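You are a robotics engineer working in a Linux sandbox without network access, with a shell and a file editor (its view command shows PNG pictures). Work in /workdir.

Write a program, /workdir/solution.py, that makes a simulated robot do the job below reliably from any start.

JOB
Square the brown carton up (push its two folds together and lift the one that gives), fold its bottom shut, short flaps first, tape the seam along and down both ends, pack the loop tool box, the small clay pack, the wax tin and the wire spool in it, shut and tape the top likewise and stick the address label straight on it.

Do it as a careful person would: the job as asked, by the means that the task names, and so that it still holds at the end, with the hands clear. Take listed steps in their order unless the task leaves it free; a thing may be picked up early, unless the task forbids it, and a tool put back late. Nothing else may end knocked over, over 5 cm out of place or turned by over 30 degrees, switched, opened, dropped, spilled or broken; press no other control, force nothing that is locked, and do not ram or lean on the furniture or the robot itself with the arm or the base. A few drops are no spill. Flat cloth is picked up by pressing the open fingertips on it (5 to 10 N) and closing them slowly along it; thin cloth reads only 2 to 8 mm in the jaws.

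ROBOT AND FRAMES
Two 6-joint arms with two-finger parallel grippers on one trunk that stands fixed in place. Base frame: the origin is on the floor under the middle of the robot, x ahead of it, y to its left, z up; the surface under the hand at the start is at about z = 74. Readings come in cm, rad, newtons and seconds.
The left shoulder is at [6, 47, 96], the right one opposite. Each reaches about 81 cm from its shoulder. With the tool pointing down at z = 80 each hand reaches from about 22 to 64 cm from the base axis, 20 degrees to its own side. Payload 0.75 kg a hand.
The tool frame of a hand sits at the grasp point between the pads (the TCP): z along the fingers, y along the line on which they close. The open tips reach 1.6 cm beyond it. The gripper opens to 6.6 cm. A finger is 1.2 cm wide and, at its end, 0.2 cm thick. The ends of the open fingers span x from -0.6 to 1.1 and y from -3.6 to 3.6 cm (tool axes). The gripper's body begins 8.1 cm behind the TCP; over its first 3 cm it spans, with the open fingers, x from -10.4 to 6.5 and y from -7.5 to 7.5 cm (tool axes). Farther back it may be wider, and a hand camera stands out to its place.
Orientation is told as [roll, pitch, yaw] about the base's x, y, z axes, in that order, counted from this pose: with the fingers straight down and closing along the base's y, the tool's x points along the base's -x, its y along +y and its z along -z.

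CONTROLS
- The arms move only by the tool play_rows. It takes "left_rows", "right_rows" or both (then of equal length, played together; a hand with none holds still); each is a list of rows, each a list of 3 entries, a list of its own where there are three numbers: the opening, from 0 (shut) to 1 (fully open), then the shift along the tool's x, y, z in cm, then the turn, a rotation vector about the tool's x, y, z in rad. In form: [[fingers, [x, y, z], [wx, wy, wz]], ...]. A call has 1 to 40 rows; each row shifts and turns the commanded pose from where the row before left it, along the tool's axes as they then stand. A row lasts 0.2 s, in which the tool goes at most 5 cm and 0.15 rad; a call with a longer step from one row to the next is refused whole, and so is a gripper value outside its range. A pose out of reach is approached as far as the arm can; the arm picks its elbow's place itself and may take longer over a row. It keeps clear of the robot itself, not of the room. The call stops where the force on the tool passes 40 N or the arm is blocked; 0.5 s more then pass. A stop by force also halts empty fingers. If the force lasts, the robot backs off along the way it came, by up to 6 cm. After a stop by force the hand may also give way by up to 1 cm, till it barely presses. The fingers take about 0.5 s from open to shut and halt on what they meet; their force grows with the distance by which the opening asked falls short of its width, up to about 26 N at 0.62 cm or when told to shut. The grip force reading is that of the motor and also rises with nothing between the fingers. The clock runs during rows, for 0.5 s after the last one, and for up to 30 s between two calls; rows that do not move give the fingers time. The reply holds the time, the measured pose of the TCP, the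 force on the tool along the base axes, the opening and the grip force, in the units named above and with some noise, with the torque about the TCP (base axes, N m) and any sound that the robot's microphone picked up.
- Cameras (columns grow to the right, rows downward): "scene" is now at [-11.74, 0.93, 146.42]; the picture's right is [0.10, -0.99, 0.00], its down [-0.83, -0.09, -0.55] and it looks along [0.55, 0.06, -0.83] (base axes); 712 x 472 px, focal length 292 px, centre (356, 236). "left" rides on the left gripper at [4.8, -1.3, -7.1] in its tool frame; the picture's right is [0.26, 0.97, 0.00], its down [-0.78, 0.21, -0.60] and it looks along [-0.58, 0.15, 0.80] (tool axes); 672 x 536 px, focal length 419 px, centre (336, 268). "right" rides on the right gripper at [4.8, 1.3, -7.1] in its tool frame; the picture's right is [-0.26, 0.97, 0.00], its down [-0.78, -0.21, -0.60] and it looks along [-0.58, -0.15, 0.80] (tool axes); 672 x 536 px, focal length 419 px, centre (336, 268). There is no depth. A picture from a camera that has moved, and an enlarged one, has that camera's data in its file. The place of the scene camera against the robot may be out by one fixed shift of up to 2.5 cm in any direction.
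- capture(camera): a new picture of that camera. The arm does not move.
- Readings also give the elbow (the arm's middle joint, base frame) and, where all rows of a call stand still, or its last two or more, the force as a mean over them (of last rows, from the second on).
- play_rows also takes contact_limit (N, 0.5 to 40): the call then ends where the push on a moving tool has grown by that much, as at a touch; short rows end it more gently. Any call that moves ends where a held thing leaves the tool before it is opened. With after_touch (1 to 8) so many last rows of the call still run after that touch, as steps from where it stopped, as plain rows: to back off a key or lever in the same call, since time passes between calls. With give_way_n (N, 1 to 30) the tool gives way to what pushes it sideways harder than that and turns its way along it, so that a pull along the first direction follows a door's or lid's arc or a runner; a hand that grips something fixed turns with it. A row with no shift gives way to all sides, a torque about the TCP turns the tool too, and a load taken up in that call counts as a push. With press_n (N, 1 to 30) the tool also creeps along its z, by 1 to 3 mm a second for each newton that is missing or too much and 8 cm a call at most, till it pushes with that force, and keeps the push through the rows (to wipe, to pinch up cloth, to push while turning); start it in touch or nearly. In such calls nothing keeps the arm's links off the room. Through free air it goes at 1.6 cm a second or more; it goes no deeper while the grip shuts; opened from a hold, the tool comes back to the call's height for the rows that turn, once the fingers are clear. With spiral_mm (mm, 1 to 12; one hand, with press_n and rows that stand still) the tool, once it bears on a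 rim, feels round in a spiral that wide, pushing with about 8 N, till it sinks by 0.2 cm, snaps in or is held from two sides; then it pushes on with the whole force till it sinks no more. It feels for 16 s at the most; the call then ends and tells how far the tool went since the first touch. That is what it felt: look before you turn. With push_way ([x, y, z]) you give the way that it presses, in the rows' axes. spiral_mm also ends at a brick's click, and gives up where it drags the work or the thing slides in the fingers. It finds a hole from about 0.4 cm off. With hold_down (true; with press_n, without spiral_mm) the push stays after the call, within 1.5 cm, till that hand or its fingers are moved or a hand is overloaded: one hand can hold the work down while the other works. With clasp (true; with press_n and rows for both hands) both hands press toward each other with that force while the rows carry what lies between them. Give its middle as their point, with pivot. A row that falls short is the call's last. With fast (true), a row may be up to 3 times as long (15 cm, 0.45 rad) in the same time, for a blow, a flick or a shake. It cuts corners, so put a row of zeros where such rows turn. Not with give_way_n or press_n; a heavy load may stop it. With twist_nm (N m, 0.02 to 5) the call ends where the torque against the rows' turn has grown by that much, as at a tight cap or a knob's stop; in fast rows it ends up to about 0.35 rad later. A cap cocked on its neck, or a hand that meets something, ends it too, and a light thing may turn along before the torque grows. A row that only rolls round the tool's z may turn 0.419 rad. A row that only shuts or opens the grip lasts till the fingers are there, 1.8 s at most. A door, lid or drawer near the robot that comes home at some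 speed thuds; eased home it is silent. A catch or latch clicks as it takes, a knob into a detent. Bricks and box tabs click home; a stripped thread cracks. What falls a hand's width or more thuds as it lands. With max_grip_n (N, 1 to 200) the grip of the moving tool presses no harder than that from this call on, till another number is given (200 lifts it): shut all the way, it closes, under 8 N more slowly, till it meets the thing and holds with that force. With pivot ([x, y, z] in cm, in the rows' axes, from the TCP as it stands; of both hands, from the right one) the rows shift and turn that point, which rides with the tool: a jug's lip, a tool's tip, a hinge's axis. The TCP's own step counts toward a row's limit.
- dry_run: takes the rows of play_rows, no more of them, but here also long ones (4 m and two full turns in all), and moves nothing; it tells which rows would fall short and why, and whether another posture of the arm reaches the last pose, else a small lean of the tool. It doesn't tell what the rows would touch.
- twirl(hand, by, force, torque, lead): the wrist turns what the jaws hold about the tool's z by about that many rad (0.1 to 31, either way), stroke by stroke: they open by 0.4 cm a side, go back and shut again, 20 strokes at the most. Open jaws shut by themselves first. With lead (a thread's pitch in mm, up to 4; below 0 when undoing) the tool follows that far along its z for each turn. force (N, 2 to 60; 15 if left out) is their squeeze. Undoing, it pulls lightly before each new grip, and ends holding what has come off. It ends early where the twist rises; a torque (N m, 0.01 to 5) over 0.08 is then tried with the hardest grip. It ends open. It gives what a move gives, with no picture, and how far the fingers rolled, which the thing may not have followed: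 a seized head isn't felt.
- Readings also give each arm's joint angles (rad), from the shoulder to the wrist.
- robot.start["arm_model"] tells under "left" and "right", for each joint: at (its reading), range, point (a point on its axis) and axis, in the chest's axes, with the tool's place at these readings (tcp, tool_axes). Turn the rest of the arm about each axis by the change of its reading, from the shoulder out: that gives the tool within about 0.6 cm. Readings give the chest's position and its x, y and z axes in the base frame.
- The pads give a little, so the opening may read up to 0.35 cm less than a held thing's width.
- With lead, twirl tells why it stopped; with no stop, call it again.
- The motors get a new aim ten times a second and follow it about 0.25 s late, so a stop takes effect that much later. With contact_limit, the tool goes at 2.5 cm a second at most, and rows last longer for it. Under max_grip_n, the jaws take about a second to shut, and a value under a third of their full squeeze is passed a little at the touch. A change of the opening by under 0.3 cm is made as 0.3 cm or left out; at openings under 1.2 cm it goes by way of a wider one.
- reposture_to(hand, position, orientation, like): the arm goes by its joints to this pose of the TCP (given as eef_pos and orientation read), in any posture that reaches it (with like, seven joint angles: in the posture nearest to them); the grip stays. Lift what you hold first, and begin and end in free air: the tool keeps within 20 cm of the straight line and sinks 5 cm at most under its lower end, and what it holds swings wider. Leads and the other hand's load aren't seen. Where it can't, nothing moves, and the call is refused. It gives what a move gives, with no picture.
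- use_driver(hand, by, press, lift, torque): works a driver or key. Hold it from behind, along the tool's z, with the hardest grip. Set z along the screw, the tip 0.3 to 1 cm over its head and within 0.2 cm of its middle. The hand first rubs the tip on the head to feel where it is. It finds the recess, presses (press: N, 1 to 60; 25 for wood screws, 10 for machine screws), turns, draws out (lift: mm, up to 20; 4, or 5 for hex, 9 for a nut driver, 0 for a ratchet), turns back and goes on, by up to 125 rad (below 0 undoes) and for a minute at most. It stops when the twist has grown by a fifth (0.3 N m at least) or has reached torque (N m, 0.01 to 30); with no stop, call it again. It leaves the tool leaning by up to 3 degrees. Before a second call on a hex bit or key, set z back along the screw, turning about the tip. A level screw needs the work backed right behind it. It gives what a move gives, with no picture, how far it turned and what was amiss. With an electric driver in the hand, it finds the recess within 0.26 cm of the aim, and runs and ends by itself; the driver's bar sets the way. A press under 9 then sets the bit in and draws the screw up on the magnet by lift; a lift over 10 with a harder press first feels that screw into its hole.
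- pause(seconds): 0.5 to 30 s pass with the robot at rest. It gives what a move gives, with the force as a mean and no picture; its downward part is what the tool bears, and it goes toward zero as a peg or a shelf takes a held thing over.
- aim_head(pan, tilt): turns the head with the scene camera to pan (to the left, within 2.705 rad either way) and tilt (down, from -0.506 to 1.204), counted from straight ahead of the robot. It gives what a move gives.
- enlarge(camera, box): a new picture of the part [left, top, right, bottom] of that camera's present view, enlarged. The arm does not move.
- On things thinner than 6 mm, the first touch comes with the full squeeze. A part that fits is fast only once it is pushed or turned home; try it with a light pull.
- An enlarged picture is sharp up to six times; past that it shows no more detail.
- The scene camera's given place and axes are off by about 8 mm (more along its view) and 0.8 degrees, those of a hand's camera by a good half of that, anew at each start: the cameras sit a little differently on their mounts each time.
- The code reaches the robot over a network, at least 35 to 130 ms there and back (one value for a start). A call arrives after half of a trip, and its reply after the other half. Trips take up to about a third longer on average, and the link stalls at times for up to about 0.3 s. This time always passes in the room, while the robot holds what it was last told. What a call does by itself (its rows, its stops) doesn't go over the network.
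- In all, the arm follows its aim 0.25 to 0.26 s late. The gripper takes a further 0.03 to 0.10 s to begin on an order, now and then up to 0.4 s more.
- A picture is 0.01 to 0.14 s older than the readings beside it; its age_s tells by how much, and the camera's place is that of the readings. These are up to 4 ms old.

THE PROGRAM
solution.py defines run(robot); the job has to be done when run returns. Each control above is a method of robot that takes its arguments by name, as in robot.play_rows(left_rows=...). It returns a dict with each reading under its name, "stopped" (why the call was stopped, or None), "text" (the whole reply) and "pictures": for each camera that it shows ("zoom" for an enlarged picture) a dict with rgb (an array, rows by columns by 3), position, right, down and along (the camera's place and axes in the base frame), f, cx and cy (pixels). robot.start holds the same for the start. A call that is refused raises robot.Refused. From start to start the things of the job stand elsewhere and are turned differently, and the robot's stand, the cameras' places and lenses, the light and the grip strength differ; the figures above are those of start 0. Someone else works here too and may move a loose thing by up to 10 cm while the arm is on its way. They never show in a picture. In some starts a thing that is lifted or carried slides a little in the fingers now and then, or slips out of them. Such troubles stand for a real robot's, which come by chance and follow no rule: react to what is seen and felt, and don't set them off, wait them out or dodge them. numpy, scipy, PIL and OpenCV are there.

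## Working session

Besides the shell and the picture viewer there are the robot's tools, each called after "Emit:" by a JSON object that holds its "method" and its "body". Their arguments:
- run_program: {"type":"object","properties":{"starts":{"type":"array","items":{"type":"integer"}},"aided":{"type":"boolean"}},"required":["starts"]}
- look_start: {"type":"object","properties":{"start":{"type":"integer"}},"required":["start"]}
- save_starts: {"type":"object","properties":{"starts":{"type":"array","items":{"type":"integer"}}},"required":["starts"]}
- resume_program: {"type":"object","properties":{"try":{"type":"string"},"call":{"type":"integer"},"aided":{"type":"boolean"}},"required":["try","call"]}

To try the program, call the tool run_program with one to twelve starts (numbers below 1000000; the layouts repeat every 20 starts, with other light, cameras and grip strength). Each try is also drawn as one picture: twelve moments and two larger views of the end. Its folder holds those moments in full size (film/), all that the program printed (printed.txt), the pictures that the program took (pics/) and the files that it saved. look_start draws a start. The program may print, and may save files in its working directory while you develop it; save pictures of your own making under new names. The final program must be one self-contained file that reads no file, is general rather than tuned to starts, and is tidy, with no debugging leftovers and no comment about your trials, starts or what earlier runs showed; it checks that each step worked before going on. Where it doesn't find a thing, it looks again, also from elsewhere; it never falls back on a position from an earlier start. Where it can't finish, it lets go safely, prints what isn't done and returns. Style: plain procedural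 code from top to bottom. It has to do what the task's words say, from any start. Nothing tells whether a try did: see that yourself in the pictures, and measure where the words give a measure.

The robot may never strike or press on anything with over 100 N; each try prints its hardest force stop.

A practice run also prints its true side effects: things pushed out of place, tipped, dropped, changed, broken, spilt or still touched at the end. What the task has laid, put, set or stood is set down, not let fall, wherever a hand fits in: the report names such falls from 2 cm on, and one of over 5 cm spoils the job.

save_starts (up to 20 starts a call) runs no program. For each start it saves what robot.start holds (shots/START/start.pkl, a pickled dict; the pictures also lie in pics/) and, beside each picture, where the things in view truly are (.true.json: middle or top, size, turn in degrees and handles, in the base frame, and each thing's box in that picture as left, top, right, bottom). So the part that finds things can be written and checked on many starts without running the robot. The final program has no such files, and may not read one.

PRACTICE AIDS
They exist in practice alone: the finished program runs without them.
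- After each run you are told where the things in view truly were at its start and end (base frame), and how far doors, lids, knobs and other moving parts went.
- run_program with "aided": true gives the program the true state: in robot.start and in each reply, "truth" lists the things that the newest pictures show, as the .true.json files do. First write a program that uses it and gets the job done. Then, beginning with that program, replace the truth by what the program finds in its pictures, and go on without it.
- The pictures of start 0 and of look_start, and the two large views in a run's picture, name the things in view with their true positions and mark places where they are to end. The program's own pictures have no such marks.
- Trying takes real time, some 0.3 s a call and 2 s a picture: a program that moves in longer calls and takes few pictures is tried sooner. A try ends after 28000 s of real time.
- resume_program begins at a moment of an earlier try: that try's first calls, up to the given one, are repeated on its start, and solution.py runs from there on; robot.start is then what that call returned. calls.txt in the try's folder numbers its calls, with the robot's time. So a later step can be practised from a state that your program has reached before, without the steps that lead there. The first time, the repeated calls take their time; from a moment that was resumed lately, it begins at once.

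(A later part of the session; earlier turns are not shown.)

```bash
cd /workdir; cat dev/back.py; cat dev/hooks.py; cat dev/dbg.py; cat lg.sh; cat solution.py; grep -n "def on_label" -A75 dev_old2/job.py
```

```text
from front import *

ALL_FLAPS = (NEAR, FAR, LEFT_END, RIGHT_END)


# ---------------------------------------------------------------- shutting an end

def pinch_long_flaps(robot, along, *hands):
    for _ in range(3):
        park(robot, *hands)
        box = look_at_carton(robot, *ALL_FLAPS)
        for hand in hands:
            pinch_long_flap(robot, hand, box, along, S['carton'][LONG_FLAP[hand]])
        if all([pinches(hand) for hand in hands]):
            return box
        for hand in hands:
            let_go(robot, hand)
    raise Failure('the long flaps could not be gripped')


def flare(robot, place, angle):
    """Brings the carton to a place and bends its long flaps outward; the left hand keeps its hold."""
    bend_long_flaps(robot, pinch_long_flaps(robot, 4.5, *HANDS), box_at(place), 4.5, angle)
    let_go(robot, 'right')


def fold_short_flaps(robot):
    for _ in range(3):
        if S['stance'] == 'on bottom' and S['carton'][[NEAR, FAR]].max() < -8:
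            box = pinch_long_flaps(robot, 4.5, 'left')
        else:
            flare(robot, S['station'], -28)
            box = box_at(S['station'])
        fold_short_flap(robot, 'right', box)
        let_go(robot, 'left')
        park(robot, 'left')
        S['carton'][RIGHT_END] = 150
        box = look_at_carton(robot)
        fold_short_flap(robot, 'left', box)
        release_short_flaps(robot, box)
        park(robot, *HANDS)
        S['carton'][LEFT_END:] = 85
        look_at_carton(robot, *ALL_FLAPS)
        if S['carton'][LEFT_END:].min() > 76:
            return
    raise Failure('the short flaps would not stay down')


def fold_long_flaps(robot):
    """Shuts the long flaps and leaves the left hand holding them down."""
    for _ in range(3):
        if S['carton'][[NEAR, FAR]].min() < 14:
            bend_long_flaps(robot, pinch_long_flaps(robot, 6.5, *HANDS), box_at(S['station']), 6.5, 50)
            for hand in HANDS:
                let_go(robot, hand)
            park(robot, *HANDS)
        press_long_flaps(robot, look_at_carton(robot, NEAR, FAR))
        park(robot, *HANDS)
        S['carton'][[NEAR, FAR]] = 52
        box = look_at_carton(robot, NEAR, FAR)
        if S['carton'][[NEAR, FAR]].min() > 38:
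            hold_seam(robot, box)
            DEBUG(robot, 'held', 'left')
            S['carton'][NEAR:] = 90
            look_at_carton(robot)
            return
    raise Failure('the long flaps would not shut')


# ---------------------------------------------------------------- taping

def gun_grip():
    return vec(*S['gun'][:2], TABLE + 2.3), S['gun'][2]


def fetch_gun(robot):
    for _ in range(5):
        known, (handle, yaw) = S['gun'], gun_grip()
        S['right']['grip'] = 0.8
        swing(robot, 'right', handle + 15 * UP - rz(yaw) @ vec(8, 0, 0), rz(yaw) @ DOWN)
        note(robot.pause(seconds=0.5))
        if not find_gun(take(robot, 'right'), S['things']['roll'][:2], 12):
            park(robot, 'right')
            look_for(robot, 'tape gun', find_gun, [(*S['things']['roll'][:2], 14), (50, -45, 24)])
        elif np.linalg.norm((S['gun'] - known)[:2]) < 1.5:
            take_gun(robot, *gun_grip())
            DEBUG(robot, 'width', 'right')
            return
    raise Failure('the tape gun could not be picked up')


def tape_seam(robot):
    fetch_gun(robot)
    box = box_at(S['carton'])
    tape_first_half(robot, box)
    press(robot, 'left', 0 * UP)
    shift(robot, 'left', 9 * UP + 5 * box[1])
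    hold_far_flap(robot, box)
    tape_second_half(robot, box)
    tape_last_wall(robot, box)
    press(robot, 'left', 0 * UP)
    shift(robot, 'left', 8 * UP + box[2])
    park(robot, 'left')
    return_gun(robot, *gun_grip())
    park(robot, 'right')
    look_at_carton(robot, NEAR, FAR)


# ---------------------------------------------------------------- turning over and packing

def turn_over(robot):
    """Rolls the carton from its open flaps onto its side and on to its taped bottom."""
    for _ in range(5):
        lying = S['stance'] == 'lying'
        place = beyond(S['carton'], 3.9 * lying)
        quarter_turn(robot, place, rz(place[2]) @ LEFT, 90 * lying)
        park(robot, *HANDS)
        shot, fits = close_up(robot, vec(*place[:2], TABLE + 9), 24), []
        for stance, ahead, flaps in (('on flaps', 0, 90), ('lying', -3.9, 90), ('on bottom', 0, 0)):
            state, edges, brown = fit_carton(shot, vec(*beyond(place, ahead), 0, *[flaps] * 4), stance, (X, Y, YAW))
            fits.append((edges + 0.3 * brown, stance, state))
            DEBUG(robot, 'note', stance, 100 * edges, 100 * brown)
        _, S['stance'], S['carton'] = max(fits, key=first)
        look_at_carton(robot)
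        if S['stance'] == 'on bottom':
            return
    raise Failure('the carton could not be turned over')


PACKING = {'loop tool box': (3.2, 0, 14), 'clay pack': (-3.2, 0, -14), 'wire spool': (3.2, 2.6, 10), 'wax tin': (-3.2, 3.3, -10)}


def put_in(robot, name, box):
    """Sets a held item down in the middle of the carton, where the short flaps will not sweep; tells whether it got there."""
    (c, u, w), (aside, level, tilt), (offset, facing) = box, PACKING[name], in_hand(vec(0, 0, 0), *USUAL)

    def holding(along, height, share):
        R = turn(-np.radians(tilt * share) * u) @ axes(UP, x=u)
        floor = TABLE + 0.9 + level + share * ITEMS[name][0][1] / 2 * abs(cos_sin(tilt)[1])
        return vec(*c[:2], floor + height * (17.5 - level)) + along * u + aside * share * w + R @ (offset - TABLE * UP), R @ facing

    shift(robot, 'left', 10 * UP)
    path = [holding(*key) for key in through([(20, 1, 0), (10, 1, 0), (3, 1, 0), (0.5, 0.6, 0.3), (0, 0.35, 0.9), (0, 0.12, 1)], 4)]
    if swing(robot, 'left', *holding(22, 1, 0)) or play(robot, {'left': path}):
        return False
    settle(robot, 'left')
    DEBUG(robot, 'over', 'left')
    move(robot, 'left', *holding(0, 0, 1), step=0.5)
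    DEBUG(robot, 'down', 'left')
    held = holds_item(name)
    release(robot, name)
    withdraw(robot, 'left', 3, 0)
    play(robot, {'left': path[-6:3:-1]})
    DEBUG(robot, 'packed', name)
    return held


def pack(robot):
    flare(robot, packing_station(), -55)
    let_go(robot, 'left')
    for name in PACKING:
        for _ in range(4):
            park(robot, *HANDS)
            box = look_at_carton(robot, *ALL_FLAPS)
            look_for_item(robot, name)
            if pick(robot, name, [USUAL]) is None:
                shift_item(robot, name)
            elif put_in(robot, name, box):
                del S['things'][name]
                break
        else:
            raise Failure(f'the {name} could not be packed')


# ---------------------------------------------------------------- the label

def label_carton(robot):
    box = look_at_carton(robot)
    look_for(robot, 'label', find_label, [(*S['things']['label'][:2], 12), (48, 20, 24)])
    x, y, yaw = S['things']['label'][:3]
    middle = vec(x, y, TABLE + LABEL[3])
    swing(robot, 'left', middle + 13 * UP - rz(yaw) @ vec(11, 0, 0), rz(yaw) @ DOWN)
    note(robot.pause(seconds=0.5))
    find_label(take(robot, 'left'), middle, 12)
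    x, y, yaw = S['things']['label'][:3]
    take_label(robot, vec(x, y, TABLE + LABEL[3]), yaw)
    stick_label(robot, box)
    park(robot, *HANDS)
    look_at_carton(robot)
from dbg import *
import vision,job,front,back
from back import *
N={'loop tool box':'loop tool box','clay pack':'small clay pack','wire spool':'wire spool','wax tin':'wax tin','label':'address label','gun':'red tape gun'}
CNT=[0]; RB=[None]
def save(shot,tag,draw):
    CNT[0]+=1; keep({k:v for k,v in shot.items() if k!='colours'},f'{RB[0].n:04d}_{tag}'.replace(' ','')); im=shot['rgb'][:,:,::-1].copy(); draw(im)
    os.makedirs('o',exist_ok=True); cv2.imwrite(f'o/{RB[0].n:04d}_{tag}.jpg'.replace(' ',''),im)
def DEBUG(robot,tag,*a,**k):
    if not isinstance(tag,str): tag=str(np.round(tag,1))
    if tag=='item':
        name,q,shot=a; base=name.replace(' there',''); t=S['things'].get('handle' if base=='gun' else base); tr=T.get(N[base])
        log(f'[{RB[0].n}]',name,f'{q:.2f}',t and vec(*t[:3]).round(1),tr and t and ('err',(vec(*t[:2])-tr['centre'][:2]).round(1),round((t[2]-tr['yaw']+45)%90-45)))
        if 'tool' in shot or q<.6: save(shot,name,lambda im:t and cv2.polylines(im,[cv2.convexHull(project(shot,solid(t,7.5*(base=='label'))).astype(np.int32))],True,(255,255,0)))
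    elif tag=='carton':
        s,e,b,shot=a; d={''.join(w[0] for w in n[13:].replace(' flap','').split()):round(t['now']) for n,t in T.items() if 'now' in t and 'carton' in n}
        log(f'[{RB[0].n}] carton',s.round(1),f'{e:.2f} {b:.2f}',' '.join(f'{k}{v}' for k,v in d.items() if k[1]!='w' or k=='lw'))
        save(shot,'carton',lambda im:[cv2.circle(im,(int(u),int(v)),1,(255,255,0),-1) for u,v in carton_edges(shot,carton_panels(s,S.get('stance','lying')))[0]])
    elif tag in('grasp','goal','note'): log(f'[{RB[0].n}]',tag,*[np.round(x,1) if not isinstance(x,str) else x for x in a])
    elif tag=='packed': sh=take(robot,'left'); save(sh,'packed',lambda im:0); log('packed',a[0],T.get(N[a[0]],{}).get('centre'))
    elif tag=='tape':
        if S.get('film'):
            c=vec(*S['station'][:2],TABLE+(17 if S['stance']=='on flaps' else 12)); save(close_up(robot,c,20),'t',lambda im:0)
        tc=T.get('brown carton') if S.get('film') else None; r=roller_place(box_at(S['carton']),0); r=roller_place(box_at(S['carton']),pried()*(-1 if r[0]>15 and r[2]<0 else 1))
        log(f'[{RB[0].n}] tape',a[0] if isinstance(a[0],str) else a[0][:3].round(1),'r',r.round(1),'F',force('right').round(0),'L',force('left').round(0),'w',width('right'),tc and (tc['centre'][:2],round(tc['yaw'])))
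    elif tag=='width': log('width',width(a[0]))
    elif k.get('quiet'): pass
    else: st(f'[{RB[0].n}] {tag}',*a) if a else None
vision.DEBUG=job.DEBUG=front.DEBUG=back.DEBUG=DEBUG
def staged(*fs):
    def wrap(f):
        def g(robot): RB[0]=robot; f(robot)
        g.__name__=f.__name__; return g
    return [wrap(f) for f in fs]
def shorts(r): fold_short_flaps(r)
def longs(r): fold_long_flaps(r)
def tape(r): tape_seam(r)
def shorts2(r): fold_short_flaps(r)
def longs2(r): fold_long_flaps(r)
def tape2(r): tape_seam(r)
ALL=[survey,plan_room,clear_room,square_up,stand_up,shorts,longs,tape,turn_over,pack,shorts2,longs2,tape2,label_carton]
def tape_a(robot):
    fetch_gun(robot)
    box = box_at(S['carton'])
    tape_first_half(robot, box)
    press(robot, 'left', 0 * UP)
    shift(robot, 'left', 9 * UP + 5 * box[1])
    hold_far_flap(robot, box)
    tape_second_half(robot, box)
def ends(robot):
    c,u,w=look_at_carton(robot)
    for hand in HANDS:
        k=SIDE[hand]; R=leaning(k*u,25,k*u); swing(robot,hand,c+k*21*u+6*UP,R); note(robot.pause(seconds=.5)); save(take(robot,hand),'end',lambda im:0); park(robot,hand)
def tape_b(robot):
    box = box_at(S['carton'])
    tape_last_wall(robot, box)
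    press(robot, 'left', 0 * UP)
    shift(robot, 'left', 8 * UP + box[2])
    park(robot, 'left')
    return_gun(robot, *gun_grip())
    park(robot, 'right')
    ends(robot)
import pickle,json,os,sys,traceback
import numpy as np
from vision import *
np.set_printoptions(precision=2,suppress=True,linewidth=200)
class Counter:
    def __init__(s,robot,n=0): s._r=robot; s.n=n; s.start=robot.start; s.Refused=robot.Refused
    def __getattr__(s,name):
        f=getattr(s._r,name)
        def g(**k):
            s.n+=1
            r=f(**k)
            if 'truth' in r: T.clear(); T.update({t['name']:t for t in r['truth']}); TT.update(T)
            if r.get('stopped'): log(f'  [{s.n}] STOP',r['stopped'][:150])
            extra=[l for l in r['text'].split('\n') if l and not l.startswith(('left_','right_','time_s','chest','head pan','right joints','left joints','stopped','stops so','taken')) and 'times; it has' not in l and 'the force is the mean' not in l]
            if extra and name!='dry_run': log(f'  [{s.n}] TEXT',extra)
            return r
        return g
T={}; TT={}; REC=[]
_log=[None]
def log(*a):
    if _log[0] is None: _log[0]=open('log.txt','w')
    print(*a,file=_log[0],flush=True)
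def st(tag,*hands):
    for h in hands or HANDS:
        REC.append((tag,h,S[h]['sent'],read_joints(h),force(h),np.array(S['read'][h+'_wrist_torque']),S[h]['way'].copy())); pickle.dump(REC,open('rec.pkl','wb'))
        p,R=pose(h); a=S[h]['aim']
        log(tag,h[0],'tip',tip(h).round(1),'e',(p-a[0]).round(1),'er',np.degrees(rotvec(R@a[1].T)).round(0),'F',force(h).round(0),'w',width(h),'q',joints(h).round(1))
def snap(robot,tag,P=None,h=25,cam='scene'):
    p=close_up(robot,np.array(P,float),h) if cam=='scene' and P is not None else take(robot,cam)
    keep(p,f'{robot.n:04d}_{tag}')
    return p
def keep(p,name):
    os.makedirs('s',exist_ok=True)
    cv2.imwrite(f's/{name}.png',p['rgb'][:,:,::-1]); pickle.dump(({k:v for k,v in p.items() if k!='rgb'},dict(T)),open(f's/{name}.pkl','wb'))
def fetch(f):
    p,t=pickle.load(open(f[:-4]+'.pkl','rb')); p['rgb']=cv2.imread(f)[:,:,::-1].copy(); p['T']=t; return p
def angles(tag):
    d={''.join(w[0] for w in n[13:].replace(' flap','').split()):t['now'] for n,t in T.items() if 'now' in t and 'carton' in n}
    c=T.get('brown carton')
    log(tag,' '.join(f'{k}={d[k]:.0f}' for k in sorted(d,key=lambda k:k[::-1])), (c['centre'],c['yaw']) if c else '')
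def drive(robot,stages):
    resumed=robot.start.get('time_s',1)!=0
    if resumed:
        src,name=open('/workdir/resume.txt').read().split()[:2]
        n,state,t,tt=pickle.load(open(f'/workdir/runs/{src}/ck_{name}.pkl','rb'))
        robot=Counter(robot,n); S.clear(); S.update(state); [(S[h].setdefault('carrying',False),S[h].setdefault('contact',TIP),S[h].setdefault('strain',np.zeros(6)),S[h].setdefault('push',np.zeros(3)),S[h].setdefault('goal',(*S[h]['sent'],S[h]['grip']))) for h in HANDS]; T.update(t); TT.update(tt)
        names=[s.__name__ for s in stages]
        stages=stages[names.index(name)+1:]
    else:
        robot=Counter(robot); begin(robot); T.update({t['name']:t for t in robot.start.get('truth',[])}); TT.update(T)
    try:
        for s in stages:
            s(robot)
            pickle.dump((robot.n,S,T,TT),open(f'ck_{s.__name__}.pkl','wb'))
            log('== done',s.__name__,'call',robot.n,'t',S['read']['time_s'])
    except Exception:
        log(traceback.format_exc()); print('EXC',traceback.format_exc()[-300:])
#!/bin/bash
# lg.sh [run glob] [grep -v pattern] : compact log
d=$(ls -d /workdir/runs/${1:-*} | sort -V | tail -1); echo $d
grep -v "^ *File\|~~~\|^Traceback\|^    \|held thing left${2:+\\|$2}" $d/log.txt | sed 's/  */ /g; s/ q \[.*//; s/ er \[[^]]*\]//; s/array//g' | cut -c1-${CUT:-150} | awk '/heard/{printf "%s", $0; next}1' | sed "s/ TEXT \['heard://g; s/'\]//g" | tail -${TAIL:-200}
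import sys; sys.path.insert(0,'/workdir/dev')
from hooks import *
def run(robot): drive(robot,staged(tape_a,tape_b))
309:def on_label(point, yaw, pitch, skew=0):
310-    """The pose with the jaws flat on a point of the label, which runs on toward yaw and down by pitch."""
311-    return at(point, rz(yaw) @ ry(pitch) @ rz(skew) @ axes([1, 0, 0], y=-UP))
312-
313-
314-def take_label(robot, middle, yaw):
315-    d = rz(yaw) @ vec(1, 0, 0)
316-    point = middle - (LABEL[0] / 2 - 1.2) * d
317-    rebend(robot, 'left', *on_label(point - 6 * d + 14 * UP, yaw, 14), -1)
318-    approach(robot, 'left', *on_label(point - 3 * d + 0.5 * UP, yaw, 14), 0.35, 4 * UP - d)
319-    DEBUG(robot, 'before', 'left')
320-    move(robot, 'left', *on_label(point, yaw, 14), step=0.5)
321-    settle(robot, 'left')
322-    DEBUG(robot, 'at', 'left')
323-    grip(robot, 'left', 0, 4)
324-    DEBUG(robot, 'shut', 'left')
325-    for k in (1, 2, 3):
326-        move(robot, 'left', point + k * (0.6 * d + 2.2 * UP) - S['left']['aim'][1] @ TIP, step=0.4)
327-        DEBUG(robot, k, 'left')
328-    shift(robot, 'left', 5 * UP, step=0.7)
329-    DEBUG(robot, 'off', 'left')
330-
331-
332-def stick_label(robot, box):
333-    """Lays the label on the near flap, along the seam, pins it, lets it go and wipes it down."""
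334-    c, u, w = box
335-    yaw, middle = np.degrees(np.arctan2(-u[1], -u[0])), c - 3.1 * w + 0.2 * UP
336-
337-    def holding(along, height, pitch, aside=0):
338-        return on_label(middle + along * u + aside * w + height * UP, yaw, pitch)
339-
340-    def wiping(along, height, gap, push):
341-        return *at(middle + along * u + height * UP, leaning(-u, 35, u)), max(AJAR, gap / 6.6), -push * UP
342-
343-    swing(robot, 'left', *holding(10, 10, 8))
344-    move(robot, 'left', *holding(3.4, 6, 8))
345-    settle(robot, 'left')
346-    play(robot, {'left': [holding(*key) for key in through([(3.4, 6, 8), (3.4, 3.6, 8), (3.9, 2.2, 12), (4.2, 1.3, 16)], 6)]})
347-    approach(robot, 'right', *wiping(-4.2, 1.5, 0, 0)[:3], 7 * UP - 2 * u)
348-    play(robot, {'right': [wiping(*key) for key in through([(-4.2, 1.5, 0, 0), (-4.2, 0.3, 0, 0), (-4.2, 0.3, 0, 7)])]})
349-    DEBUG(robot, 'pinned', *HANDS)
350-    play(robot, {'left': [(*holding(*key), 0.2) for key in through([(4.2, 1.9, 16), (4.2, 1.9, 16), (7.5, 2.2, 16), (11, 6, 25)], 6)]})
351-    DEBUG(robot, 'out', 'left')
352-    play(robot, {'left': [(*holding(*key), AJAR) for key in through([(11, 6, 25, 0), (8.5, 3, 35, 7), (8.5, 0.4, 35, 7)], 6)]})
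353-    press(robot, 'left', -14 * UP)
354-    DEBUG(robot, 'held', 'left')
355-    keys = [(-4.2, 0.3, 0, 7), (-4.2, 0.3, 0, 0)]
356-    for along in (-1.5, 1.5):
357-        keys += [(along - 1.5, 2, 0, 0), (along, 1.2, 0, 0), (along, 0.3, 0, 4), (along, 0.3, 0, 0)]
358-    for gap in (0, 4.6):
359-        keys += [(keys[-1][0], 2.5, 0, 0), (5, 2.5, gap, 0), (5, 0.3, gap, 0), (5, 0.3, gap, 7)]
360-        keys += [(along, 0.3, gap, 7) for along in (2, -1.5, -5)] + [(-5, 0.3, gap, 0)]
361-    for k in range(0, len(keys) - 1, 4):
362-        play(robot, {'right': [wiping(*key) for key in through(keys[k:k + 5])]})
363-        DEBUG(robot, k, 'right')
364-    withdraw(robot, 'right', 6, 5)
365-    press(robot, 'left', 0 * UP)
366-    move(robot, 'left', *holding(12, 9, 15, 5))
367-    move(robot, 'left', *holding(16, 18, 10, 0))
368-    rebend(robot, 'left', PARK['left'], DOWN, 1)
369-
370-
371-def DEBUG(robot, *a, **k): pass
```

```bash
cd /workdir; cat ed.py; cat dev/fake.py; cat dev/layouts.py; ls runs | tail -20; ls shots | head -30; nproc; free -g
```

```text
def sub(f,a,b,n=1):
    f='/workdir/dev/'+f+'.py'; s=open(f).read(); assert s.count(a)==n,(f,a,s.count(a)); open(f,'w').write(s.replace(a,b))
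def redef(f,name,text):
    import re
    f='/workdir/dev/'+f+'.py'; s=open(f).read(); a=s.index('\ndef '+name+'(')+1
    m=re.compile(r'\n\n\n(?=\S)').search(s,a); b=m.start()+1 if m else len(s)
    t=text.strip('\n')
    open(f,'w').write(s[:a]+t+'\n'+s[b:] if t else s[:a]+s[b+2:])
import sys; sys.path.insert(0,'/workdir/dev')
import motion,job,numpy as np
from job import *
np.set_printoptions(precision=2,suppress=True,linewidth=200)
W={}
def why(q):
    o={f'lo{i}':q[i]-Q_LOW[i] for i in range(6)}|{f'hi{i}':Q_HIGH[i]-q[i] for i in range(6)}|{'reach':q[2]-.45,'sing':abs(q[4])-.15,'bent':2-q[4]}
    k=min(o,key=o.get); return o[k],k
def fplay(robot,paths,**o):
    for h,path in paths.items():
        for pt in path:
            a=S[h]; a.update(zip(('aim','grip','push'),(pt[:2],*pt[2:]))); q=ik(h,*pt[:2],np.sign(a['q'][4])); s=why(q)
            if np.abs(q-a['q']).max()>1: s=min(s,(-1,'spin'))
            a['q']=q; W[h]=min(W.get(h,(9,'')),s)
def fswing(robot,h,p,R): S[h].update(aim=(p,R),q=ik(h,p,R,np.sign(S[h]['q'][4]))); fplay(robot,{h:[(p,R)]})
def frebend(robot,h,p,R,f): S[h].update(aim=(p,R),q=ik(h,p,R,f))
class Rb:
    def pause(s,**k): return {}
for m in (motion,job):
    m.play=fplay; m.swing=fswing; m.rebend=frebend; m.settle=lambda *a,**k:None; m.pose=lambda h:S[h]['aim']; m.width=lambda h:2.2
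def reset():
    S.clear(); S['read']={}
    for h in HANDS: S[h]=dict(aim=(PARK[h],DOWN),q=ik(h,PARK[h],DOWN),grip=1,push=np.zeros(3),trim=0)
def trial(f):
    reset(); W.clear(); f(Rb()); return min((v[0],h[0]+v[1]) for h,v in W.items())
def box(x,y,t,z): u=rz(t)@LEFT; return vec(x,y,z),u,np.cross(u,UP)
def steps(x,y,t):
    out={}
    for z in (91.2,83.8):
        b=box(x,y,t,z); e='B' if z>90 else 'T'
        def flare(r):
            for h in HANDS: pinch_long_flap(r,h,b,4.5,0)
            bend_long_flaps(r,b,b,4.5,0,-28)
        def shorts(r):
            for h in HANDS: fold_short_flap(r,h,b)
        def bend(r):
            for h in HANDS: pinch_long_flap(r,h,b,6.5,-15)
            bend_long_flaps(r,b,b,6.5,-15,50)
        def t1(r): fswing(r,'right',*roller_pose(b,-2,-5.5,-32,-90)[:2]); tape_first_half(r,b)
        def t2(r): S.update(drift=np.zeros(3),handle=2.2); fswing(r,'right',*roller_pose(b,9,0,10)[:2]); tape_second_half(r,b)
        for n,f in dict(flare=flare,shorts=shorts,bend=bend,press=lambda r:press_long_flaps(r,b),seam=lambda r:hold_seam(r,b),far=lambda r:hold_far_flap(r,b),t1=t1,t2=t2).items(): out[e+n]=trial(f)
    out['flip']=trial(lambda r:(quarter_turn(r,b[0],b[1],0),quarter_turn(r,b[0],b[1],90)))
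    def lab(r): frebend(r,'left',PARK['left'],DOWN,-1); stick_label(r,b)
    out['label']=trial(lab)
    return out
if __name__=='__main__':
    for st in eval(sys.argv[1]): print(st,' '.join(f'{k}:{v[1]}{v[0]:.2f}' for k,v in steps(*st).items() if v[0]<.1))
import json,glob,numpy as np,cv2,pickle
def things(k):
    T={}
    for f in glob.glob(f'/workdir/shots/{k}/pics/*.true.json'):
        d=json.load(open(f))
        for t in (d if isinstance(d,list) else d['things']): T[t['name']]=t
    return T
if __name__=='__main__':
  tiles=[]; s=3.3
  P=lambda x,y:(int((60-y)*s),int((85-x)*s))
  for k in range(20):
    T=things(k); im=np.full((int(72*s),int(125*s),3),255,np.uint8)
    tub=T.get('shellac tub'); o=np.array(tub['centre'][:2])-[46,52.5] if tub else None
    def rect(c,sz,yaw,col):
        a=np.radians(yaw); e=np.array([np.cos(a),np.sin(a)]); n=np.array([-e[1],e[0]]); c=np.array(c[:2])
        cv2.polylines(im,[np.array([P(*(c+e*i*sz[0]/2+n*j*sz[1]/2)) for i,j in((1,1),(1,-1),(-1,-1),(-1,1))])],True,col,1)
    for n,t in T.items():
        if 'size' in t and 'centre' in t and 'carton' not in n and n!='lid': rect(t['centre'],t['size'],t['yaw'],(0,0,255) if 'feeder' in n else (0,120,0))
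    c=T['brown carton inside']; a=np.radians(c['yaw']); e=np.array([np.cos(a),np.sin(a)]); n=np.array([-e[1],e[0]]); O=np.array(c['top'][:2])+4.2*n
    rect(O+7.5*e,(37,24.8),c['yaw'],(0,100,200))
    if o is not None:
        cv2.line(im,P(21+o[0],60),P(21+o[0],-65),(0,0,0)); 
        g=np.array([45.2,-40.25])+o; u=-np.array([np.cos(.183),np.sin(.183)]); w=np.array([u[1],-u[0]])*1
        rol=g-18.8*u; 
        for sg in (1,):
            ww=np.array([-u[1],u[0]])*sg
        rol=g-18.8*u+3.73*ww
        cv2.circle(im,P(*(rol+10.6*u-6*ww)),int(5.25*s),(255,0,0)); cv2.line(im,P(*(g-2.5*u)),P(*(g+9.5*u)),(255,0,0),3); cv2.circle(im,P(*rol),4,(255,0,0))
    for h in (47,-47): cv2.circle(im,P(6,h),int(58*s),(180,180,180))
    for x in (30,40,50,60):
        for y in range(-40,41,10): cv2.circle(im,P(x,y),1 if y else 2,(0,0,0),-1)
    cv2.putText(im,f'{k} {None if o is None else o.round(0)} {c["yaw"]:.0f}',(5,15),0,.45,(0,0,0)); cv2.rectangle(im,(0,0),(im.shape[1]-1,im.shape[0]-1),(0,0,0))
    tiles.append(im)
  cv2.imwrite('/workdir/v/a.png',np.vstack([np.hstack(tiles[i:i+4]) for i in range(0,20,4)]))
096_start17
096_start3
096_start6
097_start10
097_start3
097_start6
098_start6
099_start6
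100_start6
101_start6
102_start0
102_start10
102_start3
102_start6
103_start6
104_start0
104_start10
105_start6
106_start6
107_start6
0
1
10
11
12
13
14
15
16
17
18
19
2
3
4
5
6
7
8
9
2
               total        used        free      shared  buff/cache   available
Mem:               3           0           3           0           0           3
Swap:              0           0           0
```

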